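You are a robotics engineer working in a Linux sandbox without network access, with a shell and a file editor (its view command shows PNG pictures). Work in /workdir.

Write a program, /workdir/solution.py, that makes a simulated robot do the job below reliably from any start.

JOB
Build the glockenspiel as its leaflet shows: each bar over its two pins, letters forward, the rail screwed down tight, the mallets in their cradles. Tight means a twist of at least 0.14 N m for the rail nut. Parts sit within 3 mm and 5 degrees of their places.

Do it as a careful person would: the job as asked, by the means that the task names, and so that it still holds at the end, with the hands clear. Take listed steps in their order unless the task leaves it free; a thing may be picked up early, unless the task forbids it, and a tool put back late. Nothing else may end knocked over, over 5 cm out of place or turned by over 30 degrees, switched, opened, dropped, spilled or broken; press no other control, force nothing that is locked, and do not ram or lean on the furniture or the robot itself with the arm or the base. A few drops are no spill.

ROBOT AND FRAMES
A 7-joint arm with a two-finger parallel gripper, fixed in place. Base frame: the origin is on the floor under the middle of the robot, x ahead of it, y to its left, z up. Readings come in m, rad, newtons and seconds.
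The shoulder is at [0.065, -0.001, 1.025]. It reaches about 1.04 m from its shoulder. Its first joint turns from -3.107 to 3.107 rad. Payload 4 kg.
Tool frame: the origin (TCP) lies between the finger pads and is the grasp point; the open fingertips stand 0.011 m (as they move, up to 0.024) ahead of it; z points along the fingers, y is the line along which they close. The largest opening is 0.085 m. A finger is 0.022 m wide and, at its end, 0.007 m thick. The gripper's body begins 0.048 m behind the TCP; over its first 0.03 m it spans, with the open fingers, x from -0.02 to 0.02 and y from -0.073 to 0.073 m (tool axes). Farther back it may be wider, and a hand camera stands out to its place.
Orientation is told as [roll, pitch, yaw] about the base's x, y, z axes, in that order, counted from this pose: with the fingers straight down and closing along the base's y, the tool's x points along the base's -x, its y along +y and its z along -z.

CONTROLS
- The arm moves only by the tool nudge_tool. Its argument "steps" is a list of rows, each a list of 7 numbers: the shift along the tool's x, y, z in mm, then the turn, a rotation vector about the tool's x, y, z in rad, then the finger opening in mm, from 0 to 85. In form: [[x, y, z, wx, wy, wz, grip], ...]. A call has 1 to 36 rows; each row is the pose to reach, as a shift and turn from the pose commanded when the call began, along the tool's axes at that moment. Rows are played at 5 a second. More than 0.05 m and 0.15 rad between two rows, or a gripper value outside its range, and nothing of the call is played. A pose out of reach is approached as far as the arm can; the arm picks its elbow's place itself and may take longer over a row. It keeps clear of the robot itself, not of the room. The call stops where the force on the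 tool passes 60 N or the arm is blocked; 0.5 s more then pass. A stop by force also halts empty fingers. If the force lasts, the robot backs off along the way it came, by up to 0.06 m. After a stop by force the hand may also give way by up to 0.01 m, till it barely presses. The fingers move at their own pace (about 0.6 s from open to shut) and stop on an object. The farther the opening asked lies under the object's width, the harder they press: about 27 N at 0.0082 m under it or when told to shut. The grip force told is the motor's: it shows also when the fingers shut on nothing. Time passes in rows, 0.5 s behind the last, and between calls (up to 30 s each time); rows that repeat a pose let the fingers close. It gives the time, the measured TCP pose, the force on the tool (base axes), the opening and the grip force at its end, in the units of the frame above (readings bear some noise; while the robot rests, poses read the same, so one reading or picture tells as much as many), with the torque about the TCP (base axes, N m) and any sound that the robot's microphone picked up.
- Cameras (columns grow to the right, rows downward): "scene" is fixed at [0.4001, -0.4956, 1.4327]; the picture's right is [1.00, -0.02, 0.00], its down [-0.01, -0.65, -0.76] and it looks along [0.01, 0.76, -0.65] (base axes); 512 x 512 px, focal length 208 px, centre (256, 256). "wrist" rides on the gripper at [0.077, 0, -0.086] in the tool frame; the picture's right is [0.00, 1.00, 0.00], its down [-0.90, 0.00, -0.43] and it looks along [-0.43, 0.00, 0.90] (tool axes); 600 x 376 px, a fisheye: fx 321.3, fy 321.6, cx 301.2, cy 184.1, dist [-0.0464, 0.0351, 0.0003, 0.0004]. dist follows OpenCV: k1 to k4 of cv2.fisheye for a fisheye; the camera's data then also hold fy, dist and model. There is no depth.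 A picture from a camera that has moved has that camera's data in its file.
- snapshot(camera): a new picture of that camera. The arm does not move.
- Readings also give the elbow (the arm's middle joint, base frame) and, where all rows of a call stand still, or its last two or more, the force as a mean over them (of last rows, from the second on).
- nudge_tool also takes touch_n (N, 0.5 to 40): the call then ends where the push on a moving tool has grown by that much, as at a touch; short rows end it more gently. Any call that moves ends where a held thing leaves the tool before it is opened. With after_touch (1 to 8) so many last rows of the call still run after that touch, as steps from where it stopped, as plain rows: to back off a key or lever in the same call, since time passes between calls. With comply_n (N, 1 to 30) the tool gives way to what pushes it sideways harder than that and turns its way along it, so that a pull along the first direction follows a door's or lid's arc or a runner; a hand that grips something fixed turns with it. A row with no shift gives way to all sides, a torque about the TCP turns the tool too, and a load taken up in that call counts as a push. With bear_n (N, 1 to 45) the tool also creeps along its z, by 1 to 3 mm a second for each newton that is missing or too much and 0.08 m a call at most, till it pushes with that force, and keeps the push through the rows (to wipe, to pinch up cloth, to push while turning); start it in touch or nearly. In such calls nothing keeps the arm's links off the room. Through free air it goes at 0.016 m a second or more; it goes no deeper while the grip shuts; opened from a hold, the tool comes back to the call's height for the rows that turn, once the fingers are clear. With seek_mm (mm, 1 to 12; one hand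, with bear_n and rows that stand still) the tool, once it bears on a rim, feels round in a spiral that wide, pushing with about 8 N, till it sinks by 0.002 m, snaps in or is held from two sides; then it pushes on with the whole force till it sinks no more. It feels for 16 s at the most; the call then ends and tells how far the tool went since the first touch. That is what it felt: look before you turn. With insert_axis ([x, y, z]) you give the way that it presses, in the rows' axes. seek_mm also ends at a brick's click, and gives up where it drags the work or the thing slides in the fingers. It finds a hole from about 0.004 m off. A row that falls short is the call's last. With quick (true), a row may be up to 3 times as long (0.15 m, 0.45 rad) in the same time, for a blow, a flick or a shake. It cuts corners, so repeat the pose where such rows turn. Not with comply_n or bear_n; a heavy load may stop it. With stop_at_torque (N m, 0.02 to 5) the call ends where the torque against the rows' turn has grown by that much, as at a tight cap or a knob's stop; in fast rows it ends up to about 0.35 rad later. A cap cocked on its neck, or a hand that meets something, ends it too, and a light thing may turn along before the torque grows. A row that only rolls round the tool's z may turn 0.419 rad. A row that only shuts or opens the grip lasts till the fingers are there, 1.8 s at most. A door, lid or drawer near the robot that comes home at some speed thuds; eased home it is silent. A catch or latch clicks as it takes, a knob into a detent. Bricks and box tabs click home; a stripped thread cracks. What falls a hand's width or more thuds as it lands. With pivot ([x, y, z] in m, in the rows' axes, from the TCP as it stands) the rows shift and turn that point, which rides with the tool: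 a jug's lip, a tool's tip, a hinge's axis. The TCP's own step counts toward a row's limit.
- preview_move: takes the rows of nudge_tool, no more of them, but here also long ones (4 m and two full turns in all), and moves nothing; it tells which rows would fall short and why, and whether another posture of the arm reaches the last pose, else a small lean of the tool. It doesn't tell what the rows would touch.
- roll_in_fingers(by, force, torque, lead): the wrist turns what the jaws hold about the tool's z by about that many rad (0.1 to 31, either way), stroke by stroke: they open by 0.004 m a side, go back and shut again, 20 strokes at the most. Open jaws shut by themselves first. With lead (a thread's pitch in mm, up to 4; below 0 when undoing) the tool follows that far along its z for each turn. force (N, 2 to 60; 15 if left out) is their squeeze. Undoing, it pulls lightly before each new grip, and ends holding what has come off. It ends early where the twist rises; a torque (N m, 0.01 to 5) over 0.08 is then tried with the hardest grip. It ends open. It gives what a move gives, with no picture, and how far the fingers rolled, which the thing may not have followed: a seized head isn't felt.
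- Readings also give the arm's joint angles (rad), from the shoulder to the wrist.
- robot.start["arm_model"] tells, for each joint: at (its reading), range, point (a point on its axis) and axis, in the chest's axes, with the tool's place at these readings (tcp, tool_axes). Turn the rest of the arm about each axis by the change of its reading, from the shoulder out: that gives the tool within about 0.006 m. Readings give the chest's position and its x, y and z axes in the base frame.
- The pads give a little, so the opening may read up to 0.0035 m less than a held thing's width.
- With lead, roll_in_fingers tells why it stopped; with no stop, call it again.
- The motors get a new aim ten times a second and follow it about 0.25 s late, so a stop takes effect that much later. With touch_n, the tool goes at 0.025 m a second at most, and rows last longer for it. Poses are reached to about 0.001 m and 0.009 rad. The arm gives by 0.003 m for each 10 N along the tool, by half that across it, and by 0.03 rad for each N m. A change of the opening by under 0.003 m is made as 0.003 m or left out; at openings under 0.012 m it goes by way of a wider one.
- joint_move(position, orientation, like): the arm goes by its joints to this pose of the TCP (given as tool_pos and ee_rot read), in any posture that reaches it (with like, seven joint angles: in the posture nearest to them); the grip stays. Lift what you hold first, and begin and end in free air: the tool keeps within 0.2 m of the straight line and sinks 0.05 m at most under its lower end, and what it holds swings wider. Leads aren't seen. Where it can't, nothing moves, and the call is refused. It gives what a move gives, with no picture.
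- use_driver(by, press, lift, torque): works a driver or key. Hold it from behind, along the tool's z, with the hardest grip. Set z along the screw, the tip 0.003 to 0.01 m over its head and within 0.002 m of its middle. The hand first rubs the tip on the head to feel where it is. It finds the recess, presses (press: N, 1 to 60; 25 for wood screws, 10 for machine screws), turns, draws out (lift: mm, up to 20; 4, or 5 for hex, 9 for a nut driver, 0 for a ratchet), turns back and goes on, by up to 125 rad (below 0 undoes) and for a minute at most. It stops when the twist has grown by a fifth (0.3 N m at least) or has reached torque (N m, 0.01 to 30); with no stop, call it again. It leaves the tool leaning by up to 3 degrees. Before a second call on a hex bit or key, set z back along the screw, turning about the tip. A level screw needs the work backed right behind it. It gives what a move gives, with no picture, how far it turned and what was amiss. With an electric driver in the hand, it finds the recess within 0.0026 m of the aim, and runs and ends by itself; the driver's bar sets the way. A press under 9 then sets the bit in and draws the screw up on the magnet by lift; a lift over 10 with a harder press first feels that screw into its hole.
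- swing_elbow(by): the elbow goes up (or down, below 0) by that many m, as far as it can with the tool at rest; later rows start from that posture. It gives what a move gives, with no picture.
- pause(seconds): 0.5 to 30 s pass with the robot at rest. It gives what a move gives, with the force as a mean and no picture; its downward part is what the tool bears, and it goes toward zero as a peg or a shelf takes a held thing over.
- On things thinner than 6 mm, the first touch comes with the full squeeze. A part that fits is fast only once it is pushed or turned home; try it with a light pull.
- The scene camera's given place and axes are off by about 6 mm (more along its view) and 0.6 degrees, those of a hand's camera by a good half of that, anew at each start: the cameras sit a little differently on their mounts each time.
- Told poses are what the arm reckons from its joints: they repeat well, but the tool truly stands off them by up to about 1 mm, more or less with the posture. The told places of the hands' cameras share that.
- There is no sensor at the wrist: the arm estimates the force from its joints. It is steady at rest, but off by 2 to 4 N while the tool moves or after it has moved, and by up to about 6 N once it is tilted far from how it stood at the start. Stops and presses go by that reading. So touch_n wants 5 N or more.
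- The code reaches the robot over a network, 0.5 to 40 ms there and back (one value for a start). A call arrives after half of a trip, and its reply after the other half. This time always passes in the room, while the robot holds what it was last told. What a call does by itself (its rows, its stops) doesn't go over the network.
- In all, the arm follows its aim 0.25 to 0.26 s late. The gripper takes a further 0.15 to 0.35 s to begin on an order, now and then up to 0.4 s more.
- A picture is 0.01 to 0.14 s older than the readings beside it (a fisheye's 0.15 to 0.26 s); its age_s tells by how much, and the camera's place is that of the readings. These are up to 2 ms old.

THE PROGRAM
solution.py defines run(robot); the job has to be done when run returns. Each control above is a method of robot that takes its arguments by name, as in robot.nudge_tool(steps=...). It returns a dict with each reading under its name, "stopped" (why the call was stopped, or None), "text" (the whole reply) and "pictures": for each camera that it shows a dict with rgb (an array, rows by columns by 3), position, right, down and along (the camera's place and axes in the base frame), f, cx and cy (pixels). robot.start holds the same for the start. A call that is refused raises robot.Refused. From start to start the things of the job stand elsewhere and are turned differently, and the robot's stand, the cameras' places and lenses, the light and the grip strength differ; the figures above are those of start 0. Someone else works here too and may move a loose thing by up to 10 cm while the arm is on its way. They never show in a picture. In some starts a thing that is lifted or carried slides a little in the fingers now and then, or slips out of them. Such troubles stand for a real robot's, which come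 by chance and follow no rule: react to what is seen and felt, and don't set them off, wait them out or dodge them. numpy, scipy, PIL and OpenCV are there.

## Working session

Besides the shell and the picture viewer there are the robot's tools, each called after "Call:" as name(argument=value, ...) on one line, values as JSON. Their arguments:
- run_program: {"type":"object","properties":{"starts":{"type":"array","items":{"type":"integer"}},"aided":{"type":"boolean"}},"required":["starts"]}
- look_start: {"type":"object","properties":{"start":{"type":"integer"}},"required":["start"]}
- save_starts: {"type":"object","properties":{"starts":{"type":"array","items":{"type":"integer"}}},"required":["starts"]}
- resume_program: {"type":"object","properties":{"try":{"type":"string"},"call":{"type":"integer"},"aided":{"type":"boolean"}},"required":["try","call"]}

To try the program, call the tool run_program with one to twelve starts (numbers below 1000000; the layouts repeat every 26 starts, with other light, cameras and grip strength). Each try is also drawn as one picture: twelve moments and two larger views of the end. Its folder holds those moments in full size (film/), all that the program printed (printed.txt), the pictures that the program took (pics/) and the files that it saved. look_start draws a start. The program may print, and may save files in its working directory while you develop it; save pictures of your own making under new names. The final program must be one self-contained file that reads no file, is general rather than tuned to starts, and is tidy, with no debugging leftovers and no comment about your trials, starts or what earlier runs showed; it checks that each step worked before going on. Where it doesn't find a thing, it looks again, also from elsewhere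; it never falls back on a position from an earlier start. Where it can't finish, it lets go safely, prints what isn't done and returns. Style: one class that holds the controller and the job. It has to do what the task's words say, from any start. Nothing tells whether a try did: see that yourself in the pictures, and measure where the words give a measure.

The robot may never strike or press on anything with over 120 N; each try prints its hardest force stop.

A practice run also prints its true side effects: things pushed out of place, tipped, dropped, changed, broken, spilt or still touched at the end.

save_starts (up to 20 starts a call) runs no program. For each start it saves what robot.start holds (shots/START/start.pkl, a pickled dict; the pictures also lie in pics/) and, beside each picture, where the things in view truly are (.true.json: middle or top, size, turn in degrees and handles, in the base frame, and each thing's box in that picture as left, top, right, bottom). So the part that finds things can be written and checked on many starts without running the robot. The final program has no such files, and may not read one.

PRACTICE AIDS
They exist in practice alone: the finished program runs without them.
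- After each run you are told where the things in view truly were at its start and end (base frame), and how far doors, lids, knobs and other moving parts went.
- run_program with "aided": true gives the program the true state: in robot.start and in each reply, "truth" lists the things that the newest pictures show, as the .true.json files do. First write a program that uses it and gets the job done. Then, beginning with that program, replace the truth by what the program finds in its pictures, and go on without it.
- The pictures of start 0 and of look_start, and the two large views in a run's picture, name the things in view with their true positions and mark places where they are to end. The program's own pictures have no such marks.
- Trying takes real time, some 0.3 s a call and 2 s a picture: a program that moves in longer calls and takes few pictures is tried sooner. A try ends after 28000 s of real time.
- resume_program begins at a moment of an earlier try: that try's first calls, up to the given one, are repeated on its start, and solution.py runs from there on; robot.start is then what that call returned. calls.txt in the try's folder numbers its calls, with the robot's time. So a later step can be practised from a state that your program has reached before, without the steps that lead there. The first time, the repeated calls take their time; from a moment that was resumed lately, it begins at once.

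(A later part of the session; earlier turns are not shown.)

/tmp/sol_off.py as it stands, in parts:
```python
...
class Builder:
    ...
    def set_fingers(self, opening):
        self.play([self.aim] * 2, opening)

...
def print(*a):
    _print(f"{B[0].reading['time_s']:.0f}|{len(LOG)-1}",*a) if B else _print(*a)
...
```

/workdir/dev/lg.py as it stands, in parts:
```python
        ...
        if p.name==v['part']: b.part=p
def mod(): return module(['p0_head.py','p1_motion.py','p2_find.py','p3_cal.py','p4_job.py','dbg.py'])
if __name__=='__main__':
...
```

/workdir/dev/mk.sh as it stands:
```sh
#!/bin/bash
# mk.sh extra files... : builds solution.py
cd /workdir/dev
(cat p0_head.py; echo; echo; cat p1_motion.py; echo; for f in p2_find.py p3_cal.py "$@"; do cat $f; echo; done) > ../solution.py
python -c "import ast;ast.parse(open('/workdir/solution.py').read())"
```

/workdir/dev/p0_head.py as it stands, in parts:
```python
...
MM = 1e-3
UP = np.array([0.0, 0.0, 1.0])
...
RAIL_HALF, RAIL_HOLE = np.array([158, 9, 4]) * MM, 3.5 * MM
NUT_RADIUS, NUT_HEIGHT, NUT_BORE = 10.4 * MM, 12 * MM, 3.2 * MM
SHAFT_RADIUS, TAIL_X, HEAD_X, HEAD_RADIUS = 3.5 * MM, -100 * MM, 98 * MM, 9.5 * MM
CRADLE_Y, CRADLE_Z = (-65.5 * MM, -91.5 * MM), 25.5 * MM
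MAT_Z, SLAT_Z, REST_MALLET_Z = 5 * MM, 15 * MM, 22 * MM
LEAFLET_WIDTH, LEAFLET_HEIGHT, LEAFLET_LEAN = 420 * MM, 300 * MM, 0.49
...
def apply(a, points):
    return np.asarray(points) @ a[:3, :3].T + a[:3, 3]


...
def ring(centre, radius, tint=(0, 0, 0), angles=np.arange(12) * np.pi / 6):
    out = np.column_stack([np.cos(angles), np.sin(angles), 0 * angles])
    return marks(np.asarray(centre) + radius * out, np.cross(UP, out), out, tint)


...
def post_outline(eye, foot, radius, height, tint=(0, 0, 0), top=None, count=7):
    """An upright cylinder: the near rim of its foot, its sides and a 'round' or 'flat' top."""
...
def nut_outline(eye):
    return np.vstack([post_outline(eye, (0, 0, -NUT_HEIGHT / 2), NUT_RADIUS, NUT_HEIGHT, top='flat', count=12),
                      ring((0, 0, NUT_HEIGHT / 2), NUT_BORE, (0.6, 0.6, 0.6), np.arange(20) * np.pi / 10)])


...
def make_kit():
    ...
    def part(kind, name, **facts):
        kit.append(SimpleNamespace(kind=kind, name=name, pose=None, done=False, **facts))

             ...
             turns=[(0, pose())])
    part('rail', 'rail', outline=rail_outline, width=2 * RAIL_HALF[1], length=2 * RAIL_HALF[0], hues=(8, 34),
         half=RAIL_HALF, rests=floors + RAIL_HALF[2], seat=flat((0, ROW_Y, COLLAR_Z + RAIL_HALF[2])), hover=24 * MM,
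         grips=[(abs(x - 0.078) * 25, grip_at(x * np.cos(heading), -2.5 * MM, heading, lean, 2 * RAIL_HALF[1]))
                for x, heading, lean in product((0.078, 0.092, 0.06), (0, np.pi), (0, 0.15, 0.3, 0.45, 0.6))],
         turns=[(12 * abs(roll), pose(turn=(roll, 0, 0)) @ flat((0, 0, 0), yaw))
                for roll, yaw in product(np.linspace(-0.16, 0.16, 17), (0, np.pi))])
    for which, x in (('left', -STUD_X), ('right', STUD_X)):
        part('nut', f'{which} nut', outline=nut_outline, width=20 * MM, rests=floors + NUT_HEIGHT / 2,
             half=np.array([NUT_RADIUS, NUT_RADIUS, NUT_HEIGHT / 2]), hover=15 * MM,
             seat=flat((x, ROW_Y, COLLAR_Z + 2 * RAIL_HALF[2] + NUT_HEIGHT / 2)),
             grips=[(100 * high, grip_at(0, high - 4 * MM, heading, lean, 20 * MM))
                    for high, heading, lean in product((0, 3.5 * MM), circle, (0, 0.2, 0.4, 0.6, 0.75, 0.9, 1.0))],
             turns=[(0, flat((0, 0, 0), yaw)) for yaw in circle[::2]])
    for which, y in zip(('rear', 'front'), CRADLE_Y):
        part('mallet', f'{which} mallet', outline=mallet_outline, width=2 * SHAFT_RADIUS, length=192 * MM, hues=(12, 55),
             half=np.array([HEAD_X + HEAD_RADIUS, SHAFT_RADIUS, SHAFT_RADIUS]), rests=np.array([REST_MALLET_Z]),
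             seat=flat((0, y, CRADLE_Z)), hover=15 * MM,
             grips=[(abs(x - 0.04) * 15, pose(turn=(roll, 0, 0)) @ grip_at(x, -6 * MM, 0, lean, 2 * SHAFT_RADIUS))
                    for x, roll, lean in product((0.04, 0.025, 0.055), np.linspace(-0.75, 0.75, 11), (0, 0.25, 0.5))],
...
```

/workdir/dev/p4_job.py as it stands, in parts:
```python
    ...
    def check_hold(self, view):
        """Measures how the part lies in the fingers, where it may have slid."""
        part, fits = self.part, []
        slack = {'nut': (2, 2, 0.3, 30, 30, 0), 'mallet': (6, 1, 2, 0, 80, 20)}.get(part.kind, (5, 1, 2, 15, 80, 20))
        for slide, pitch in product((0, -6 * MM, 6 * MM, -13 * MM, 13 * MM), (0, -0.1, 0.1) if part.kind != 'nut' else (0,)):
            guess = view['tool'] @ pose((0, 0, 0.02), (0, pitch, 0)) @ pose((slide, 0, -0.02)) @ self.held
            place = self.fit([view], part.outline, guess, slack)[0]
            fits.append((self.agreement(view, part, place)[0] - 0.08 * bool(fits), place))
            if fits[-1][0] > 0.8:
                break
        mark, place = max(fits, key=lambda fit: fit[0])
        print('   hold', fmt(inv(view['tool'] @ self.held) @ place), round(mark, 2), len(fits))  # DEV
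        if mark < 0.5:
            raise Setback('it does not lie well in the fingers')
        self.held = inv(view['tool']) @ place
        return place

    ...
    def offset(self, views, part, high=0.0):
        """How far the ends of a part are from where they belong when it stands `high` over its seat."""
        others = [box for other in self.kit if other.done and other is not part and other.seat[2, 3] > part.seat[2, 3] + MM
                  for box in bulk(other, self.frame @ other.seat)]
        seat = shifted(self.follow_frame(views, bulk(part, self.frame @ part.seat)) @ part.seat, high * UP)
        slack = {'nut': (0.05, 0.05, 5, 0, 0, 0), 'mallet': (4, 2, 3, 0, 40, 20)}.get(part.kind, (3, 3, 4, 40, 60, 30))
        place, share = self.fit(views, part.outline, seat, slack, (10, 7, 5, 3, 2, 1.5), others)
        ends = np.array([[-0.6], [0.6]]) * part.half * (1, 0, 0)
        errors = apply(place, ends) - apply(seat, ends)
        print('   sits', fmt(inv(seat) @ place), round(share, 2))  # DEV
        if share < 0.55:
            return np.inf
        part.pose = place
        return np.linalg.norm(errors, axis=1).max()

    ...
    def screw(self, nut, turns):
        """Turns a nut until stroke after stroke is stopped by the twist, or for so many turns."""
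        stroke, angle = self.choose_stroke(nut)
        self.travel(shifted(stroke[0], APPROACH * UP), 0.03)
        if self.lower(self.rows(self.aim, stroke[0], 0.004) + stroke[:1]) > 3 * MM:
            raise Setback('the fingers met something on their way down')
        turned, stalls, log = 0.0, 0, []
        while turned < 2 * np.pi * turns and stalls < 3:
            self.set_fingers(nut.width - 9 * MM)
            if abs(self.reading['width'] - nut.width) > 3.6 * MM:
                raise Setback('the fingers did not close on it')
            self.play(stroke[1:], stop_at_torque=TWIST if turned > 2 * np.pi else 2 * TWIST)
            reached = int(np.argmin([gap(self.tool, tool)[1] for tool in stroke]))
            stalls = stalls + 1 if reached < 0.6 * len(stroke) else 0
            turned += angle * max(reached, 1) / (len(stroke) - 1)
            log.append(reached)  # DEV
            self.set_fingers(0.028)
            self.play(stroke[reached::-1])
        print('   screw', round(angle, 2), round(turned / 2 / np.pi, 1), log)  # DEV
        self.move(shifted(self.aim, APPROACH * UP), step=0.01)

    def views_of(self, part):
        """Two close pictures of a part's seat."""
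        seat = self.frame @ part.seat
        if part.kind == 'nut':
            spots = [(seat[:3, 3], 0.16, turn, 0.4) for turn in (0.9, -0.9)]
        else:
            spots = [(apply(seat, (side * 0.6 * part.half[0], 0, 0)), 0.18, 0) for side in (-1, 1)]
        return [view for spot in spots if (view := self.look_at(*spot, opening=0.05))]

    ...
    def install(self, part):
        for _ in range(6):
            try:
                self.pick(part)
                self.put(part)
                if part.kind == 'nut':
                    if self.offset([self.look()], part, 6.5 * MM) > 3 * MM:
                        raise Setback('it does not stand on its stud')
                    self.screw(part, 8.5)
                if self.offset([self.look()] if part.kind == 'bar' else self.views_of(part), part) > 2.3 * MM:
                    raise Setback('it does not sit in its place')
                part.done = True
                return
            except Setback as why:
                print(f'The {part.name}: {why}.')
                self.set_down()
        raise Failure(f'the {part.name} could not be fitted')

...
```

```bash
cd /workdir/dev && python - <<'E'
s=open('p0_head.py').read()
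s=s.replace("NUT_RADIUS, NUT_HEIGHT, NUT_BORE = 10.4 * MM","NUT_RADIUS, NUT_HEIGHT, NUT_BORE = 11 * MM").replace("5 * MM, 15 * MM, 22 * MM","5 * MM, 15 * MM, 19 * MM")
s=s.replace("""    return np.vstack([post_outline(eye, (0, 0, -NUT_HEIGHT / 2), NUT_RADIUS, NUT_HEIGHT, top='flat', count=12),
                      ring((0, 0, NUT_HEIGHT / 2), NUT_BORE, (0.6, 0.6, 0.6), np.arange(20) * np.pi / 10)])""",
"""    top = UP * NUT_HEIGHT / 2
    return np.vstack([post_outline(eye, -top, NUT_RADIUS, NUT_HEIGHT, top='flat', count=14),
                      ring(top, NUT_RADIUS, angles=np.arctan2(eye[1], eye[0]) + np.linspace(-1, 1, 9)),
                      ring(top, NUT_BORE, (0.6, 0.6, 0.6), np.arange(20) * np.pi / 10)])""")
s=s.replace("outline=nut_outline, width=20 * MM,","outline=nut_outline, width=2 * NUT_RADIUS,").replace("heading, lean, 20 * MM))","heading, lean, 2 * NUT_RADIUS))")
open('p0_head.py','w').write(s)
s=open('p4_job.py').read()
s=s.replace("slack = {'nut': (0.05, 0.05, 5, 0, 0, 0),","slack = {'nut': (2, 2, 4, 50, 50, 0),")
s=s.replace("return np.linalg.norm(errors, axis=1).max()","return max(np.linalg.norm(errors[:, :2], axis=1).max(), errors[:, 2].max() * (1 if part.kind == 'nut' else 0.7))")
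s=s.replace("""            spots = [(apply(seat, (side * 0.6 * part.half[0], 0, 0)), 0.18, 0) for side in (-1, 1)]""",
"""            spots = [(apply(seat, (side * 0.6 * part.half[0], 0, 0)), 0.17, -0.9 * side, 0.4) for side in (-1, 1)]""")
s=s.replace("if share < 0.55:","if share < 0.45:").replace("> 2.3 * MM:","> 2.5 * MM:")
s=s.replace("self.set_fingers(0.028)","self.set_fingers(0.029)").replace("(2, 2, 0.3, 30, 30, 0)","(2, 2, 1, 60, 60, 0)")
open('p4_job.py','w').write(s)
E
./mk.sh p4_job.py dbg.py
```

```text
(no output)
```

Call:
run_program(starts=[1,3,4,6,7,8,9,10], aided=true)

```text
start 1: the program ran to its end; ended at 1247 s after 684 calls; force stops 0; side effects: none; picture: runs/023_start1/film.png
truly, at the start (base frame, m): glockenspiel frame middle [0.561, 0.367, 0.756], turned -46.0 degrees; tone bar middle [0.317, 0.499, 0.742], turned -45.0 degrees; tone bar middle [0.767, 0.063, 0.742], turned -46.0 degrees; tone bar middle [0.659, 0.176, 0.742], turned -46.0 degrees; tone bar middle [0.243, 0.572, 0.742], turned -45.0 degrees; tone bar middle [0.695, 0.138, 0.742], turned -46.0 degrees; tone bar middle [0.354, 0.462, 0.742], turned -45.0 degrees; tone bar middle [0.731, 0.1, 0.742], turned -46.0 degrees; tone bar middle [0.28, 0.535, 0.742], turned -45.0 degrees; keeper rail middle [0.451, 0.254, 0.729], turned -45.0 degrees; mallet middle [0.427, 0.643, 0.744], turned -45.0 degrees; mallet middle [0.846, 0.241, 0.744], turned -46.0 degrees; rail nut middle [0.341, 0.308, 0.731], turned -34.0 degrees; rail nut middle [0.501, 0.235, 0.731], turned -133.0 degrees; parts rest middle [0.34, 0.56, 0.738], turned -45.0 degrees
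truly, at the end (base frame, m): glockenspiel frame middle [0.561, 0.366, 0.756], turned -46.0 degrees; tone bar middle [0.504, 0.463, 0.759], turned -46.0 degrees; tone bar middle [0.528, 0.442, 0.759], turned -47.0 degrees; tone bar middle [0.551, 0.421, 0.759], turned -46.0 degrees; tone bar middle [0.573, 0.4, 0.759], turned -46.0 degrees; tone bar middle [0.596, 0.379, 0.759], turned -47.0 degrees; tone bar middle [0.619, 0.357, 0.759], turned -46.0 degrees; tone bar middle [0.641, 0.337, 0.759], turned -46.0 degrees; tone bar middle [0.663, 0.315, 0.759], turned -46.0 degrees; keeper rail middle [0.609, 0.413, 0.772], turned -46.0 degrees; mallet middle [0.497, 0.3, 0.751], turned -46.0 degrees; mallet middle [0.516, 0.318, 0.751], turned -46.0 degrees; rail nut middle [0.509, 0.518, 0.782], turned -57.0 degrees; rail nut middle [0.71, 0.307, 0.782], turned -170.0 degrees; parts rest middle [0.757, 0.161, 0.738], turned -46.0 degrees; glockenspiel leaflet middle [0.749, 0.554, 0.858], turned -45.0 degrees
truly, parts that move: c six piano key turns from 0 (shut) to 3 (open) degrees: -0 at the start, -0 to -0 on the way, -0 at the end
-0.06 -0.11] 0.6
1226|193    hold [-1.03  0.13  0.49] [ 0.   -1.36 -0.32] 0.9 1
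1226|193    frame [ 0.33 -0.04  0.33] [-0.   -0.01 -0.09] 0.9
1228|194    hold [ 0.   -0.09  0.19] [0.   0.1  0.05] 0.91 1
1228|194    frame [-0.11  0.13  0.35] [-0.   -0.01  0.02] 0.94
1231|194    sink 0.4 [-0.02 -0.41  1.45] [ 0.    0.14 -0.  ] 
1244|196    frame [ 0.12 -0.34 -0.77] [ 0.03 -0.   -0.06] 0.92
1244|196    sits [-0.24 -0.84 -0.22] [-0.01  1.68 -0.42] 0.79
1247|196 The glockenspiel is built.
cpu 71
================================================================================================================================================================================================================================================================================================================================================================================================================================================================================================================================================================================================================================================================================================================================================================================================================================================================================================================================================================================================================================================================================================================================================================================================================================================================================================================================================================================================================================================================================================================================================================================================================================================================================================================================================================================================================================================================================================================================================================================================================================================================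================
[]

start 3: the program ran to its end; ended at 948 s after 497 calls; force stops 0; side effects: none; picture: runs/023_start3/film.png
truly, at the start (base frame, m): glockenspiel frame middle [0.598, 0.407, 0.756], turned -50.0 degrees; tone bar middle [0.354, 0.538, 0.742], turned -44.0 degrees; tone bar middle [0.788, 0.056, 0.742], turned -42.0 degrees; tone bar middle [0.672, 0.161, 0.742], turned -42.0 degrees; tone bar middle [0.28, 0.611, 0.742], turned -44.0 degrees; tone bar middle [0.711, 0.126, 0.742], turned -42.0 degrees; tone bar middle [0.391, 0.501, 0.742], turned -44.0 degrees; tone bar middle [0.75, 0.091, 0.742], turned -42.0 degrees; tone bar middle [0.317, 0.574, 0.742], turned -44.0 degrees; keeper rail middle [0.479, 0.284, 0.729], turned -45.0 degrees; mallet middle [0.464, 0.682, 0.744], turned -44.0 degrees; mallet middle [0.854, 0.24, 0.744], turned -42.0 degrees; rail nut middle [0.366, 0.667, 0.736], turned 82.0 degrees; rail nut middle [0.517, 0.195, 0.731], turned -135.0 degrees; parts rest middle [0.77, 0.153, 0.738], turned -42.0 degrees; patch lead middle [0.863, -0.072, 0.728]
truly, at the end (base frame, m): glockenspiel frame middle [0.593, 0.402, 0.756], turned -53.0 degrees; tone bar middle [0.549, 0.505, 0.759], turned -53.0 degrees; tone bar middle [0.57, 0.481, 0.759], turned -53.0 degrees; tone bar middle [0.589, 0.457, 0.759], turned -53.0 degrees; tone bar middle [0.609, 0.434, 0.759], turned -53.0 degrees; tone bar middle [0.629, 0.41, 0.759], turned -53.0 degrees; tone bar middle [0.649, 0.387, 0.759], turned -53.0 degrees; tone bar middle [0.669, 0.363, 0.759], turned -53.0 degrees; tone bar middle [0.688, 0.339, 0.759], turned -53.0 degrees; keeper rail middle [0.646, 0.443, 0.772], turned -53.0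 degrees; mallet middle [0.464, 0.682, 0.744], turned -44.0 degrees; mallet middle [0.854, 0.24, 0.744], turned -42.0 degrees; rail nut middle [0.559, 0.559, 0.782], turned 36.0 degrees; rail nut middle [0.734, 0.326, 0.782], turned -167.0 degrees; parts rest middle [0.377, 0.599, 0.738], turned -44.0 degrees
truly, parts that move: c six piano key turns from 0 (shut) to 3 (open) degrees: -0 at the start, -0 to -0 on the way, -0 at the end
5] [-0.01  0.03  0.  ] 0.99
602|66    sink 0.2 [-0.16 -0.01  7.22] [0.11 0.15 0.19] 
605|67    frame [ 0.2   0.16 -0.19] [-0.01  0.03 -0.01] 0.99
605|67    sits [-0.03  0.05 -0.93] [ 1.16 -1.07 -0.01] 0.83
856|67 SHORT 0.007 0.016 [ 0.25  1.27 -0.55  0.56  0.3   1.18  0.8 ] None 0.705
856|67 The right nut: the fingers did not close on it.
941|102 Stopped: the right nut is not to be seen.
948|102 Not done: right nut, rear mallet, front mallet.
cpu 50
==============================================================================================================================================================================================================================================================================================================================================================================================================================================================================================================================================================================================================================================================================================================================================================================================================================================================================================================================================================================================================================================================================================================================================================================================================================================================================================================================================================================================================================================================================================================================================================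==================================================================================================================================================================================================================================================================================================================================================================================================================================================================================================================
['right nut', 'rear mallet', 'front mallet']

start 4: the program ran to its end; ended at 1147 s after 636 calls; force stops 0; side effects: none; picture: runs/023_start4/film.png
truly, at the start (base frame, m): glockenspiel frame middle [0.538, 0.326, 0.756], turned -40.0 degrees; tone bar middle [0.273, 0.468, 0.742], turned -46.0 degrees; tone bar middle [0.728, -0.032, 0.742], turned -47.0 degrees; tone bar middle [0.621, 0.082, 0.742], turned -47.0 degrees; tone bar middle [0.201, 0.543, 0.742], turned -46.0 degrees; tone bar middle [0.657, 0.044, 0.742], turned -47.0 degrees; tone bar middle [0.309, 0.431, 0.742], turned -46.0 degrees; tone bar middle [0.692, 0.006, 0.742], turned -47.0 degrees; tone bar middle [0.237, 0.506, 0.742], turned -46.0 degrees; keeper rail middle [0.388, 0.218, 0.729], turned -41.0 degrees; mallet middle [0.388, 0.609, 0.744], turned -46.0 degrees; mallet middle [0.809, 0.145, 0.744], turned -47.0 degrees; rail nut middle [0.311, 0.589, 0.736], turned 26.0 degrees; rail nut middle [0.533, 0.079, 0.731], turned -136.0 degrees; parts rest middle [0.298, 0.528, 0.738], turned -46.0 degrees; c six piano key middle [0.051, 0.711, 0.794], turned to -0.0 degrees (shut 0.0, open 3.0)
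truly, at the end (base frame, m): glockenspiel frame middle [0.537, 0.326, 0.756], turned -41.0 degrees; tone bar middle [0.472, 0.416, 0.759], turned -40.0 degrees; tone bar middle [0.497, 0.398, 0.759], turned -40.0 degrees; tone bar middle [0.522, 0.38, 0.759], turned -40.0 degrees; tone bar middle [0.545, 0.36, 0.759], turned -40.0 degrees; tone bar middle [0.571, 0.342, 0.759], turned -40.0 degrees; tone bar middle [0.595, 0.323, 0.759], turned -40.0 degrees; tone bar middle [0.621, 0.303, 0.759], turned -41.0 degrees; tone bar middle [0.644, 0.285, 0.759], turned -41.0 degrees; keeper rail middle [0.58, 0.377, 0.772], turned -40.0 degrees; mallet middle [0.388, 0.609, 0.744], turned -46.0 degrees; mallet middle [0.496, 0.274, 0.751], turned -41.0 degrees; rail nut middle [0.47, 0.472, 0.782], turned 9.0 degrees; rail nut middle [0.691, 0.282, 0.782], turned -139.0 degrees; parts rest middle [0.298, 0.528, 0.738], turned -46.0 degrees
truly, parts that move: c six piano key turns from 0 (shut) to 3 (open) degrees: -0 at the start, -0 to -0 on the way, -0 at the end; a sharp five piano key turns from 0 (shut) to 3 (open) degrees: -0 at the start, -0 to -0 on the way, -0 at the end; b five piano key turns from 0 (shut) to 3 (open) degrees: -0 at the start, -0 to -0 on the way, -0 at the end
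6   3.97] [-0.03  3.49 -0.89] 0.84
1004|128 The rear mallet: it does not sit in its place.
1008|129 rear mallet seen [ -1.31 -65.43  32.22] [0.04 5.32 0.  ] 0.5453125 tool [ 39.71 -64.58  76.59] [179.71   3.72  -0.96] 0.02
1067|152 rear mallet seen [ 282.98 -109.97   24.81] [  0.    -1.56 173.68] 0.0 tool [ 243.51 -104.31   76.69] [180.    -0.11 173.57] 0.02
1142|184 Stopped: the rear mallet is not to be seen.
1147|184 Not done: rear mallet, front mallet.
cpu 93
=============================================================================================================================================================================================================================================================================================================================================================================================================================================================================================================================================================================================================================================================================================================================================================================================================================================================================================================================================================================================================================================================================================================================================================================================================================================================================================================================================================================================================================================================================================================================================================================================================================================================================================================================================================================================================================================================================================================================================================================================================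===================================================================
['rear mallet', 'front mallet']

start 6: the program ran to its end; ended at 1056 s after 514 calls; force stops 0; side effects: none; picture: runs/023_start6/film.png
truly, at the start (base frame, m): glockenspiel frame middle [0.538, 0.343, 0.756], turned -47.0 degrees; tone bar middle [0.26, 0.459, 0.742], turned -46.0 degrees; tone bar middle [0.759, -0.005, 0.742], turned -39.0 degrees; tone bar middle [0.638, 0.092, 0.742], turned -39.0 degrees; tone bar middle [0.187, 0.534, 0.742], turned -46.0 degrees; tone bar middle [0.678, 0.06, 0.742], turned -39.0 degrees; tone bar middle [0.296, 0.422, 0.742], turned -46.0 degrees; tone bar middle [0.719, 0.027, 0.742], turned -39.0 degrees; tone bar middle [0.223, 0.496, 0.742], turned -46.0 degrees; keeper rail middle [0.416, 0.204, 0.729], turned 127.0 degrees; mallet middle [0.373, 0.601, 0.744], turned -46.0 degrees; mallet middle [0.814, 0.182, 0.744], turned -39.0 degrees; rail nut middle [0.459, 0.649, 0.731], turned 75.0 degrees; rail nut middle [0.726, 0.188, 0.736], turned -121.0 degrees; parts rest middle [0.736, 0.09, 0.738], turned -39.0 degrees; patch lead middle [0.793, -0.143, 0.728]
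truly, at the end (base frame, m): glockenspiel frame middle [0.537, 0.343, 0.756], turned -47.0 degrees; tone bar middle [0.481, 0.44, 0.759], turned -47.0 degrees; tone bar middle [0.504, 0.419, 0.759], turned -46.0 degrees; tone bar middle [0.527, 0.398, 0.759], turned -46.0 degrees; tone bar middle [0.549, 0.377, 0.759], turned -47.0 degrees; tone bar middle [0.572, 0.356, 0.759], turned -47.0 degrees; tone bar middle [0.594, 0.334, 0.759], turned -47.0 degrees; tone bar middle [0.617, 0.313, 0.759], turned -47.0 degrees; tone bar middle [0.639, 0.29, 0.759], turned -47.0 degrees; keeper rail middle [0.586, 0.389, 0.772], turned 133.0 degrees; mallet middle [0.473, 0.278, 0.751], turned -47.0 degrees; mallet middle [0.491, 0.295, 0.751], turned -47.0 degrees; rail nut middle [0.485, 0.495, 0.782], turned 40.0 degrees; rail nut middle [0.686, 0.283, 0.782], turned -122.0 degrees; parts rest middle [0.737, 0.091, 0.738], turned -39.0 degrees; glockenspiel leaflet middle [0.733, 0.502, 0.858], turned -44.0 degrees
truly, parts that move: c six piano key turns from 0 (shut) to 3 (open) degrees: -0 at the start, -0 to -0 on the way, -0 at the end
  0.16 -0.13] 0.1
1035|101    hold [0.07 0.01 0.97] [ 0.   -0.31  0.03] 0.95 1
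1035|101    frame [-0.26  0.19 -0.14] [-0.    0.01 -0.15] 0.83
1037|102    hold [-0.02 -0.    0.66] [0.   0.37 0.01] 0.98 1
1037|102    frame [-0.22 -0.36  0.1 ] [-0.01 -0.    0.14] 0.9
1040|102    sink -0.4 [-0.29  0.38  0.68] [ 0.24  0.05 -0.04] 
1053|104    frame [ 0.36  0.19 -0.47] [ 0.03 -0.    0.03] 0.89
1053|104    sits [-1.01 -0.51 -1.19] [-0.    0.48 -0.08] 0.81
1056|104 The glockenspiel is built.
cpu 45
===============================================================================================================================================================================================================================================================================================================================================================================================================================================================================================================================================================================================================================================================================================================================================================================================================================================================================================================================================================================================================================================================================================================================================================================================================================================================================================================================================================================================================================================================================================================================================================================================================================================================================================================================================================================================================================================================================================================================================================================================================================================================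=================
[]

start 7: the program ran to its end; ended at 363 s after 307 calls; force stops 0; side effects: none; picture: runs/023_start7/film.png
truly, at the start (base frame, m): glockenspiel frame middle [0.58, 0.255, 0.756], turned -43.0 degrees; tone bar middle [0.339, 0.382, 0.742], turned -42.0 degrees; tone bar middle [0.773, -0.084, 0.742], turned -57.0 degrees; tone bar middle [0.689, 0.047, 0.742], turned -57.0 degrees; tone bar middle [0.262, 0.451, 0.742], turned -42.0 degrees; tone bar middle [0.717, 0.003, 0.742], turned -57.0 degrees; tone bar middle [0.378, 0.347, 0.742], turned -42.0 degrees; tone bar middle [0.745, -0.04, 0.742], turned -57.0 degrees; tone bar middle [0.301, 0.416, 0.742], turned -42.0 degrees; keeper rail middle [0.48, 0.144, 0.729], turned -48.0 degrees; mallet middle [0.443, 0.531, 0.744], turned -42.0 degrees; mallet middle [0.885, 0.076, 0.744], turned -57.0 degrees; rail nut middle [0.473, 0.604, 0.731], turned 112.0 degrees; rail nut middle [0.51, 0.037, 0.731], turned 145.0 degrees; parts rest middle [0.781, 0.014, 0.738], turned -57.0 degrees
truly, at the end (base frame, m): glockenspiel frame middle [0.58, 0.255, 0.756], turned -43.0 degrees; tone bar middle [0.519, 0.347, 0.759], turned -43.0 degrees; tone bar middle [0.543, 0.328, 0.759], turned -43.0 degrees; tone bar middle [0.568, 0.309, 0.759], turned -43.0 degrees; tone bar middle [0.591, 0.289, 0.759], turned -43.0 degrees; tone bar middle [0.615, 0.269, 0.759], turned -43.0 degrees; tone bar middle [0.378, 0.347, 0.742], turned -42.0 degrees; tone bar middle [0.745, -0.04, 0.742], turned -57.0 degrees; tone bar middle [0.301, 0.416, 0.742], turned -42.0 degrees; keeper rail middle [0.48, 0.144, 0.729], turned -48.0 degrees; mallet middle [0.443, 0.531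, 0.744], turned -42.0 degrees; mallet middle [0.885, 0.076, 0.744], turned -57.0 degrees; rail nut middle [0.473, 0.604, 0.731], turned 112.0 degrees; rail nut middle [0.51, 0.037, 0.731], turned 145.0 degrees; parts rest middle [0.36, 0.444, 0.738], turned -42.0 degrees
truly, parts that move: c six piano key turns from 0 (shut) to 3 (open) degrees: -0 at the start, -0 to -0 on the way, -0 at the end; b five piano key turns from 0 (shut) to 3 (open) degrees: -0 at the start, -0 to -0 on the way, -0 at the end
1  91.22] 0.038000000000000006
355|130 blue bar seen [-210.93  -70.91   17.5 ] [ 0.   -0.   91.18] 0.2 tool [-210.71  -70.24   71.39] [-180.     -0.23   91.22] 0.038000000000000006
360|133 The blue bar: it does not look as it should.
361|133 Stopped: the blue bar could not be fitted.
363|133 Not done: blue bar, purple bar, pink bar, rail, left nut, right nut, rear mallet, front mallet.
cpu 45
===============================================================================================================================================================================================================================================================================================================================================================================================================================================================================================================================================================================================================================================================================================================================================================================================================================================================================================================================================================================================================================================================================================================================================================================================================================================================================================================================================================================================================================================================================================================================================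=================================================================================================================================================================================================================================================================================================================================================================================================================================================================================================================================
['blue bar', 'purple bar', 'pink bar', 'rail', 'left nut', 'right nut', 'rear mallet', 'front mallet']

start 8: the program ran to its end; ended at 827 s after 433 calls; force stops 0; side effects: none; picture: runs/023_start8/film.png
truly, at the start (base frame, m): glockenspiel frame middle [0.655, 0.303, 0.756], turned -49.0 degrees; tone bar middle [0.381, 0.425, 0.742], turned -45.0 degrees; tone bar middle [0.835, -0.029, 0.742], turned -45.0 degrees; tone bar middle [0.725, 0.081, 0.742], turned -45.0 degrees; tone bar middle [0.308, 0.498, 0.742], turned -45.0 degrees; tone bar middle [0.762, 0.044, 0.742], turned -45.0 degrees; tone bar middle [0.418, 0.388, 0.742], turned -45.0 degrees; tone bar middle [0.798, 0.008, 0.742], turned -45.0 degrees; tone bar middle [0.344, 0.462, 0.742], turned -45.0 degrees; keeper rail middle [0.491, 0.171, 0.729], turned -47.0 degrees; mallet middle [0.493, 0.568, 0.744], turned -45.0 degrees; mallet middle [0.91, 0.151, 0.744], turned -45.0 degrees; rail nut middle [0.267, 0.511, 0.731], turned -71.0 degrees; c six piano key middle [0.157, 0.676, 0.794], turned to -0.0 degrees (shut 0.0, open 3.0); b five piano key middle [0.135, 0.684, 0.794], turned to -0.0 degrees (shut 0.0, open 3.0); a five piano key middle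 [0.118, 0.702, 0.794], turned to -0.0 degrees (shut 0.0, open 3.0)
truly, at the end (base frame, m): glockenspiel frame middle [0.653, 0.302, 0.756], turned -50.0 degrees; tone bar middle [0.603, 0.402, 0.759], turned -50.0 degrees; tone bar middle [0.625, 0.379, 0.759], turned -50.0 degrees; tone bar middle [0.646, 0.358, 0.759], turned -50.0 degrees; tone bar middle [0.667, 0.335, 0.759], turned -50.0 degrees; tone bar middle [0.689, 0.313, 0.759], turned -50.0 degrees; tone bar middle [0.709, 0.29, 0.759], turned -50.0 degrees; tone bar middle [0.73, 0.267, 0.759], turned -50.0 degrees; tone bar middle [0.751, 0.244, 0.759], turned -49.0 degrees; keeper rail middle [0.704, 0.346, 0.772], turned 130.0 degrees; mallet middle [0.586, 0.24, 0.751], turned -50.0 degrees; mallet middle [0.605, 0.257, 0.751], turned -50.0 degrees; rail nut middle [0.61, 0.457, 0.784], turned 42.0 degrees; rail nut middle [0.799, 0.234, 0.782], turned -119.0 degrees; parts rest middle [0.823, 0.069, 0.738], turned -45.0 degrees; glockenspiel leaflet middle [0.793, 0.503, 0.858], turned -45.0 degrees
truly, parts that move: c six piano key turns from 0 (shut) to 3 (open) degrees: -0 at the start, -0 to -0 on the way, -0 at the end; b five piano key turns from 0 (shut) to 3 (open) degrees: -0 at the start, -0 to -0 on the way, -0 at the end; a five piano key turns from 0 (shut) to 3 (open) degrees: -0 at the start, -0 to -0 on the way, -0 at the end; a sharp five piano key turns from 0 (shut) to 3 (open) degrees: -0 at the start, -0 to -0 on the way, -0 at the end
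3 -0.07] [ 0.17  0.   -0.04] -0.0
806|80    hold [-0.06  0.35  0.39] [-0.    0.75 -0.06] 0.91 1
806|80    frame [-0.07  0.49  0.13] [-0.02  0.   -0.13] 0.84
808|81    hold [ 0.04 -0.04  0.27] [-0.   -0.09 -0.  ] 0.96 1
808|81    frame [ 0.79 -0.02  0.  ] [ 0.   -0.   -0.09] 0.83
811|81    sink 0.2 [0.47 0.13 1.34] [-0.    0.09  0.19] 
824|83    frame [-0.93 -0.28  0.19] [0.02 0.01 0.23] 0.91
824|83    sits [ 0.43 -0.66 -0.38] [-0.    1.39 -0.12] 0.74
827|83 The glockenspiel is built.
cpu 37
================================================================================================================================================================================================================================================================================================================================================================================================================================================================================================================================================================================================================================================================================================================================================================================================================================================================================================================================================================================================================================================================================================================================================================================================================================================================================================================================================================================================================================================================================================================================================================================================================================================================================================================================================================================================================================================================================================================================================================================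================================================================================================
[]

start 9: the program ran to its end; ended at 255 s after 165 calls; force stops 0; side effects: none; picture: runs/023_start9/film.png
truly, at the start (base frame, m): glockenspiel frame middle [0.612, 0.251, 0.756], turned -45.0 degrees; tone bar middle [0.334, 0.39, 0.742], turned -48.0 degrees; tone bar middle [0.785, -0.091, 0.742], turned -48.0 degrees; tone bar middle [0.681, 0.025, 0.742], turned -48.0 degrees; tone bar middle [0.264, 0.467, 0.742], turned -48.0 degrees; tone bar middle [0.716, -0.014, 0.742], turned -48.0 degrees; tone bar middle [0.369, 0.352, 0.742], turned -48.0 degrees; tone bar middle [0.751, -0.053, 0.742], turned -48.0 degrees; tone bar middle [0.299, 0.429, 0.742], turned -48.0 degrees; keeper rail middle [0.484, 0.145, 0.729], turned -43.0 degrees; mallet middle [0.452, 0.528, 0.744], turned -48.0 degrees; mallet middle [0.871, 0.084, 0.744], turned -48.0 degrees; rail nut middle [0.453, 0.126, 0.731], turned 131.0 degrees; parts rest middle [0.361, 0.45, 0.738], turned -48.0 degrees; c six piano key middle [0.121, 0.64, 0.794], turned to -0.0 degrees (shut 0.0, open 3.0); b five piano key middle [0.099, 0.649, 0.794], turned to -0.0 degrees (shut 0.0, open 3.0)
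truly, at the end (base frame, m): glockenspiel frame middle [0.612, 0.251, 0.756], turned -45.0 degrees; tone bar middle [0.556, 0.347, 0.759], turned -46.0 degrees; tone bar middle [0.579, 0.326, 0.759], turned -46.0 degrees; tone bar middle [0.602, 0.306, 0.759], turned -46.0 degrees; tone bar middle [0.625, 0.284, 0.759], turned -45.0 degrees; tone bar middle [0.647, 0.264, 0.759], turned -46.0 degrees; tone bar middle [0.671, 0.243, 0.759], turned -46.0 degrees; tone bar middle [0.694, 0.222, 0.759], turned -46.0 degrees; tone bar middle [0.716, 0.201, 0.759], turned -46.0 degrees; keeper rail middle [0.484, 0.145, 0.729], turned -43.0 degrees; mallet middle [0.452, 0.528, 0.744], turned -48.0 degrees; mallet middle [0.871, 0.084, 0.744], turned -48.0 degrees; rail nut middle [0.453, 0.126, 0.731], turned 131.0 degrees; rail nut middle [0.845, 0.054, 0.736], turned -66.0 degrees; parts rest middle [0.778, 0.007, 0.738], turned -48.0 degrees; glockenspiel leaflet middle [0.818, 0.419, 0.858], turned -46.0 degrees
truly, parts that move: c six piano key turns from 0 (shut) to 3 (open) degrees: -0 at the start, -0 to -0 on the way, -0 at the end; b five piano key turns from 0 (shut) to 3 (open) degrees: -0 at the start, -0 to -0 on the way, -0 at the end; a sharp five piano key turns from 0 (shut) to 3 (open) degrees: -0 at the start, -0 to -0 on the way, -0 at the end
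003
246|53 The rail: there is no room for the fingers.
248|53 The rail: there is no room for the fingers.
249|53 The rail: there is no room for the fingers.
250|53 The rail: there is no room for the fingers.
251|53 The rail: there is no room for the fingers.
252|53 The rail: there is no room for the fingers.
253|53 Stopped: the rail could not be fitted.
255|53 Not done: rail, left nut, right nut, rear mallet, front mallet.
cpu 26
==============================================================================================================================================================================================================================================================================================================================================================================================================================================================================================================================================================================================================================================================================================================================================================================================================================================================================================================================================================================================================================================================================================================================================================================================================================================================================================================================================================================================================================================================================================================================================================================================================================================================================================================================================================================================================================================================================================================================================================================================================================================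==================================
['rail', 'left nut', 'right nut', 'rear mallet', 'front mallet']

start 10: the program ran to its end; ended at 1165 s after 566 calls; force stops 0; side effects: none; picture: runs/023_start10/film.png
truly, at the start (base frame, m): glockenspiel frame middle [0.544, 0.323, 0.756], turned -45.0 degrees; tone bar middle [0.281, 0.458, 0.742], turned -45.0 degrees; tone bar middle [0.746, 0.022, 0.742], turned -46.0 degrees; tone bar middle [0.637, 0.134, 0.742], turned -46.0 degrees; tone bar middle [0.207, 0.531, 0.742], turned -45.0 degrees; tone bar middle [0.674, 0.097, 0.742], turned -46.0 degrees; tone bar middle [0.318, 0.421, 0.742], turned -45.0 degrees; tone bar middle [0.71, 0.06, 0.742], turned -46.0 degrees; tone bar middle [0.244, 0.494, 0.742], turned -45.0 degrees; keeper rail middle [0.397, 0.191, 0.729], turned 131.0 degrees; mallet middle [0.392, 0.602, 0.744], turned -45.0 degrees; mallet middle [0.823, 0.202, 0.744], turned -46.0 degrees; rail nut middle [0.338, 0.32, 0.731], turned 145.0 degrees; rail nut middle [0.806, 0.154, 0.736], turned -119.0 degrees; glockenspiel leaflet middle [0.726, 0.519, 0.858], turned -45.0 degrees; parts rest middle [0.305, 0.519, 0.738], turned -45.0 degrees
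truly, at the end (base frame, m): glockenspiel frame middle [0.543, 0.322, 0.756], turned -45.0 degrees; tone bar middle [0.485, 0.418, 0.759], turned -45.0 degrees; tone bar middle [0.509, 0.398, 0.759], turned -45.0 degrees; tone bar middle [0.532, 0.377, 0.759], turned -45.0 degrees; tone bar middle [0.555, 0.356, 0.759], turned -45.0 degrees; tone bar middle [0.578, 0.336, 0.759], turned -45.0 degrees; tone bar middle [0.602, 0.315, 0.759], turned -45.0 degrees; tone bar middle [0.624, 0.294, 0.759], turned -45.0 degrees; tone bar middle [0.647, 0.273, 0.759], turned -45.0 degrees; keeper rail middle [0.591, 0.37, 0.772], turned 135.0 degrees; mallet middle [0.481, 0.255, 0.751], turned -45.0 degrees; mallet middle [0.5, 0.274, 0.751], turned -45.0 degrees; rail nut middle [0.488, 0.473, 0.782], turned 122.0 degrees; rail nut middle [0.694, 0.267, 0.782], turned -133.0 degrees; parts rest middle [0.735, 0.121, 0.738], turned -46.0 degrees; glockenspiel leaflet middle [0.726, 0.519, 0.858], turned -45.0 degrees
truly, parts that move: c six piano key turns from 0 (shut) to 3 (open) degrees: -0 at the start, -0 to -0 on the way, -0 at the end; a sharp five piano key turns from 0 (shut) to 3 (open) degrees: -0 at the start, -0 to -0 on the way, -0 at the end; b five piano key turns from 0 (shut) to 3 (open) degrees: -0 at the start, -0 to -0 on the way, -0 at the end
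  0.23  0.17] 0.1
1144|118    hold [ 0.13 -0.05  0.37] [ 0.   -1.51 -0.21] 0.92 1
1144|118    frame [-0.27  0.35  0.13] [-0.01 -0.    0.1 ] 0.76
1146|119    hold [0.04 0.03 0.21] [-0.    0.01 -0.01] 0.94 1
1146|119    frame [-0.02  0.21  0.26] [-0.   -0.01 -0.13] 0.89
1149|119    sink 0.3 [-0.64 -0.32  1.09] [ 0.11 -0.29  0.07] 
1162|121    frame [ 0.11 -0.42 -0.46] [0.02 0.   0.1 ] 0.93
1162|121    sits [-0.61 -0.75 -0.82] [ 0.    0.45 -0.03] 0.83
1165|121 The glockenspiel is built.
cpu 46
================================================================================================================================================================================================================================================================================================================================================================================================================================================================================================================================================================================================================================================================================================================================================================================================================================================================================================================================================================================================================================================================================================================================================================================================================================================================================================================================================================================================================================================================================================================================================================================================================================================================================================================================================================================================================================================================================================================================================================================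================================================================================================
[]
```

```bash
cd /workdir; cat > dev/an.sh <<'E'
#!/bin/bash
for r in /workdir/runs/$1; do f=$r/dev.txt; [ -f $f ] || f=$r/printed.txt; echo "== $(basename $r)"; grep -E "The |Stopped|SHORT|screw|Not done|Trace|Error" $f | cut -c1-${2:-150} | awk -F'|' '{k=$2; sub(/^[0-9]+ /,"",k); if(k!=p) print; p=k}'; done
E
chmod +x dev/an.sh; dev/an.sh '023_*'
```

```text
== 023_start1
175|37 The blue bar: the arm stopped on its way: stopped in row 4: the held thing left the tool; the commanded pose is now the measured one.
548|64    screw 2.2 6.1 [18, 18, 18, 18, 18, 11, 18, 18, 18, 18, 18, 2, 18, 18, 18, 18, 18, 18, 7, 5, 0]
830|72    screw 1.8 6.2 [14, 14, 14, 14, 4, 14, 14, 14, 14, 14, 14, 14, 14, 14, 14, 14, 14, 14, 14, 14, 3, 14, 8, 3, 3]
884|90 The rear mallet: it does not look as it should.
1061|143 The front mallet: it does not look as it should.
1247|196 The glockenspiel is built.
== 023_start10
610|59    screw 2.2 8.2 [18, 18, 18, 18, 14, 18, 18, 18, 18, 18, 18, 18, 18, 18, 18, 18, 18, 18, 5, 13, 18, 13, 5, 12, 18, 5, 6, 5]
969|67    screw 2.2 8.8 [18, 18, 18, 18, 18, 18, 18, 18, 18, 18, 18, 18, 18, 18, 18, 18, 18, 11, 5, 18, 18, 6, 18, 18, 6, 18, 6, 6, 14]
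1076|100 The front mallet: it does not look as it should.
1165|121 The glockenspiel is built.
== 023_start3
566|59    screw 1.6 6.2 [13, 13, 13, 13, 13, 13, 13, 13, 13, 13, 13, 13, 13, 4, 13, 13, 13, 13, 13, 13, 13, 13, 13, 13, 8, 2, 2]
856|67 SHORT 0.007 0.016 [ 0.25  1.27 -0.55  0.56  0.3   1.18  0.8 ] None 0.705
856|67 The right nut: the fingers did not close on it.
941|102 Stopped: the right nut is not to be seen.
948|102 Not done: right nut, rear mallet, front mallet.
== 023_start4
229|59 The green bar: the arm stopped on its way: stopped in row 15: the held thing left the tool; the commanded pose is now the measured one.
332|80 The pink bar: the arm stopped on its way: stopped in row 22: the held thing left the tool; the commanded pose is now the measured one.
351|85 The pink bar: stopped in row 5: the held thing left the tool; the commanded pose is now the measured one.
686|109    screw 2.2 6.1 [18, 18, 18, 18, 18, 18, 18, 18, 18, 18, 18, 18, 18, 18, 18, 18, 18, 5, 1, 2]
954|117    screw 2.2 6.1 [18, 18, 18, 18, 18, 18, 18, 18, 18, 18, 18, 18, 18, 18, 18, 18, 18, 6, 0, 0]
1004|128 The rear mallet: it does not sit in its place.
1142|184 Stopped: the rear mallet is not to be seen.
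1147|184 Not done: rear mallet, front mallet.
== 023_start6
99|21 The orange bar: the arm stopped on its way: stopped in row 16: the held thing left the tool; the commanded pose is now the measured one.
608|67    screw 2.2 7.0 [18, 18, 18, 18, 18, 18, 18, 18, 18, 18, 18, 18, 14, 18, 18, 4, 18, 18, 10, 18, 1, 18, 4, 1, 4]
637|72 The right nut: the arm stopped on its way: stopped in row 6: the held thing left the tool; the commanded pose is now the measured one.
938|83    screw 2.2 6.7 [18, 18, 18, 18, 18, 18, 18, 17, 18, 18, 18, 18, 18, 18, 18, 18, 18, 18, 13, 1, 5, 1]
1011|95 The front mallet: it does not sit in its place.
1056|104 The glockenspiel is built.
== 023_start7
201|53 The blue bar: it does not look as it should.
361|133 Stopped: the blue bar could not be fitted.
363|133 Not done: blue bar, purple bar, pink bar, rail, left nut, right nut, rear mallet, front mallet.
== 023_start8
450|59    screw 1.8 3.6 [14, 14, 14, 14, 14, 14, 1, 14, 14, 14, 14, 14, 4, 8, 7]
743|67    screw 1.5 6.0 [12, 12, 12, 12, 12, 12, 12, 12, 12, 12, 12, 12, 12, 12, 12, 10, 12, 12, 12, 12, 12, 7, 12, 12, 12, 5, 0, 0]
827|83 The glockenspiel is built.
== 023_start9
246|53 The rail: there is no room for the fingers.
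253|53 Stopped: the rail could not be fitted.
255|53 Not done: rail, left nut, right nut, rear mallet, front mallet.
```

```bash
cd /workdir && for s in 1 4 6; do echo == $s; grep -B2 -A3 "left the tool" runs/023_start$s/printed.txt | cut -c1-140; done; echo; echo slides; for r in runs/023_*; do grep -H " hold " $r/printed.txt | python3 -c "
import sys,re
for l in sys.stdin:
    n=[float(x) for x in re.findall(r'-?\d+\.\d*',l.split('hold')[1])]
    if max(map(abs,n[:3]))>1.5 or max(map(abs,n[3:6]))>2.5 or n[6]<0.75: print(l.strip().replace('runs/023_','').replace('/printed.txt',''))"; done
```

```text
== 1
168|37 blue bar seen [-212.16  -85.25   17.5 ] [-0.    0.   91.94] 0.7279411764705882 tool [-211.71  -84.65   72.3 ] [180.    -0.23  91.87] 
172|37    gripped 0.025 21.3 [-0.4   0.18 -0.2 ] [0.   0.23 0.07] 0.1
175|37 The blue bar: the arm stopped on its way: stopped in row 4: the held thing left the tool; the commanded pose is now the measured one.
179|38 blue bar seen [-171.98  -69.2    47.07] [-0.54  6.27 92.84] 0.0 tool [-169.58  -65.31  112.  ] [-179.71    0.11   91.35] 0.0380000000
189|42 blue bar seen [-210.07  -81.36   17.5 ] [-0.   -0.   92.01] 1.0 tool [-210.46  -81.29   70.3 ] [179.89  -0.11  91.87] 0.0380000000000
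194|42    gripped 0.0253 23.3 [ 0.16 -0.2   0.3 ] [0.11 0.11 0.15] -0.4
== 4
219|59 green bar seen [-397.64  -53.12   17.5 ] [ 0.   0.  84.2] 0.7294520547945206 tool [-398.16  -53.24   71.09] [179.89  -0.11  84.31] 0.
224|59    gripped 0.0252 30.5 [-0.45  0.09  0.21] [ 0.11  0.11 -0.05] -0.4
229|59 The green bar: the arm stopped on its way: stopped in row 15: the held thing left the tool; the commanded pose is now the measured on
232|60 green bar seen [-105.4    10.79   67.75] [-2.16  2.93 90.04] 0.0 tool [-105.75   11.64  131.69] [179.89  -0.11  88.61] 0.038000000000
242|64 green bar seen [-170.89    0.44   13.39] [-3.29 -4.24 49.63] 0.8105022831050229 tool [-162.9    10.21   68.19] [179.89  -3.72  49.82]
246|64    gripped 0.0252 37.2 [-0.31  0.02  0.03] [-0.    0.28  0.22] -0.0
--
322|80 pink bar seen [-345.64  -58.34   17.5 ] [ 0.   -0.   84.21] 0.7239583333333334 tool [-345.72  -57.85   71.49] [-179.77    0.17   84.4
326|80    gripped 0.0248 29.9 [-0.36 -0.29 -0.59] [-0.23 -0.11  0.3 ] 0.6
332|80 The pink bar: the arm stopped on its way: stopped in row 22: the held thing left the tool; the commanded pose is now the measured one
337|81 pink bar seen [106.48  44.36  70.94] [ 9.61 -2.99 89.71] 0.2 tool [109.04  37.49 111.29] [-179.89    0.29   89.52] 0.0380000000000000
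345|85 pink bar seen [105.17  38.58  40.17] [-0.26  7.85 81.69] 0.9696180555555557 tool [105.64  41.95  95.69] [179.77   0.4   81.5 ] 0.0380
349|85    gripped 0.0248 30.2 [ 0.41 -0.09 -0.38] [0.11 0.05 0.19] 0.3
351|85 The pink bar: stopped in row 5: the held thing left the tool; the commanded pose is now the measured one.
354|86 pink bar seen [104.12  40.83  49.08] [-2.28 15.98 79.25] 0.2 tool [105.94  38.67 114.39] [179.71  -0.11  81.5 ] 0.038000000000000006
363|90 pink bar seen [104.17  38.37  39.83] [-0.93  8.26 79.76] 0.9895833333333334 tool [105.1   43.06  95.19] [179.6    8.71  79.84] 0.0380
368|90    gripped 0.0248 37.5 [ 0.1  -0.22 -1.4 ] [-0.12 -0.05 -0.08] 0.4
== 6
90|21 orange bar seen [405.82 -78.48  17.5 ] [-0.   -0.   97.69] 1.0 tool [405.47 -78.08  72.72] [-179.6     0.     97.71] 0.038000000000000
94|21    gripped 0.0253 16.7 [-0.64  0.01  0.28] [-0.    0.23 -0.02] -0.3
99|21 The orange bar: the arm stopped on its way: stopped in row 16: the held thing left the tool; the commanded pose is now the measured on
103|22 orange bar seen [54.77  3.59 65.44] [-11.3   -3.76  93.26] 0.2 tool [ 54.85  -0.64 112.42] [-179.89   -0.11   92.15] 0.03800000000000
112|26 orange bar seen [134.76 -16.52  14.5 ] [ 0.   -0.   64.67] 1.0 tool [129.1  -30.01  69.02] [-179.48   -0.57   64.65] 0.03800000000000
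117|26    gripped 0.0249 16.9 [-0.26 -0.07 -0.03] [-0.17  0.06  0.03] -0.1
--
629|72 right nut seen [242.62  29.5   11.  ] [-0.   -0.   46.48] 1.0 tool [243.05  29.08  63.42] [-179.89    0.     61.29] 0.035
634|72    gripped 0.0205 16.3 [-0.02 -0.15 -0.33] [-0.14  0.08 -0.27] -0.6
637|72 The right nut: the arm stopped on its way: stopped in row 6: the held thing left the tool; the commanded pose is now the measured one
666|80 right nut seen [215.47  38.53  11.  ] [-0.    0.   46.47] 1.0 tool [215.51  38.14  63.32] [179.89  -0.11  61.46] 0.035
671|80    gripped 0.0205 16.2 [-0.01 -0.27 -0.03] [0.07 0.2  0.01] -0.1
674|81    hold [-0.36 -0.16  0.5 ] [-0.19 -0.11  0.  ] 0.91 1

slides
start1:264|56    hold [ 0.08 -0.04  0.1 ] [0.03 0.27 0.04] 0.67 15
start10:241|51    hold [0.23 0.   0.05] [ 0.01  0.26 -0.01] 0.74 15
start3:244|50    hold [-0.31  0.02 -3.06] [ 0.05 -0.89  0.1 ] 0.86 1
start6:164|35    hold [0.18 0.33 3.78] [ 0.12 -2.94  0.13] 0.82 1
start6:166|36    hold [-1.07 -0.32 -3.62] [ 0.1   2.7  -0.37] 0.99 1
start6:250|52    hold [-1.65  0.06 -0.53] [ 0.17 -0.61 -0.75] 0.97 1
start7:140|30    hold [1.09 0.35 6.85] [ 0.25 -4.63  0.6 ] 0.82 1
start7:142|31    hold [-1.91 -0.5  -5.51] [ 0.34  3.94 -0.54] 0.97 1
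start8:474|65    hold [-0.66  0.45 -1.73] [-0.17 -2.18  0.  ] 0.63 5
start8:478|66    hold [ 0.03 -0.   -0.85] [ 0.24  0.52 -0.  ] 0.63 5
```

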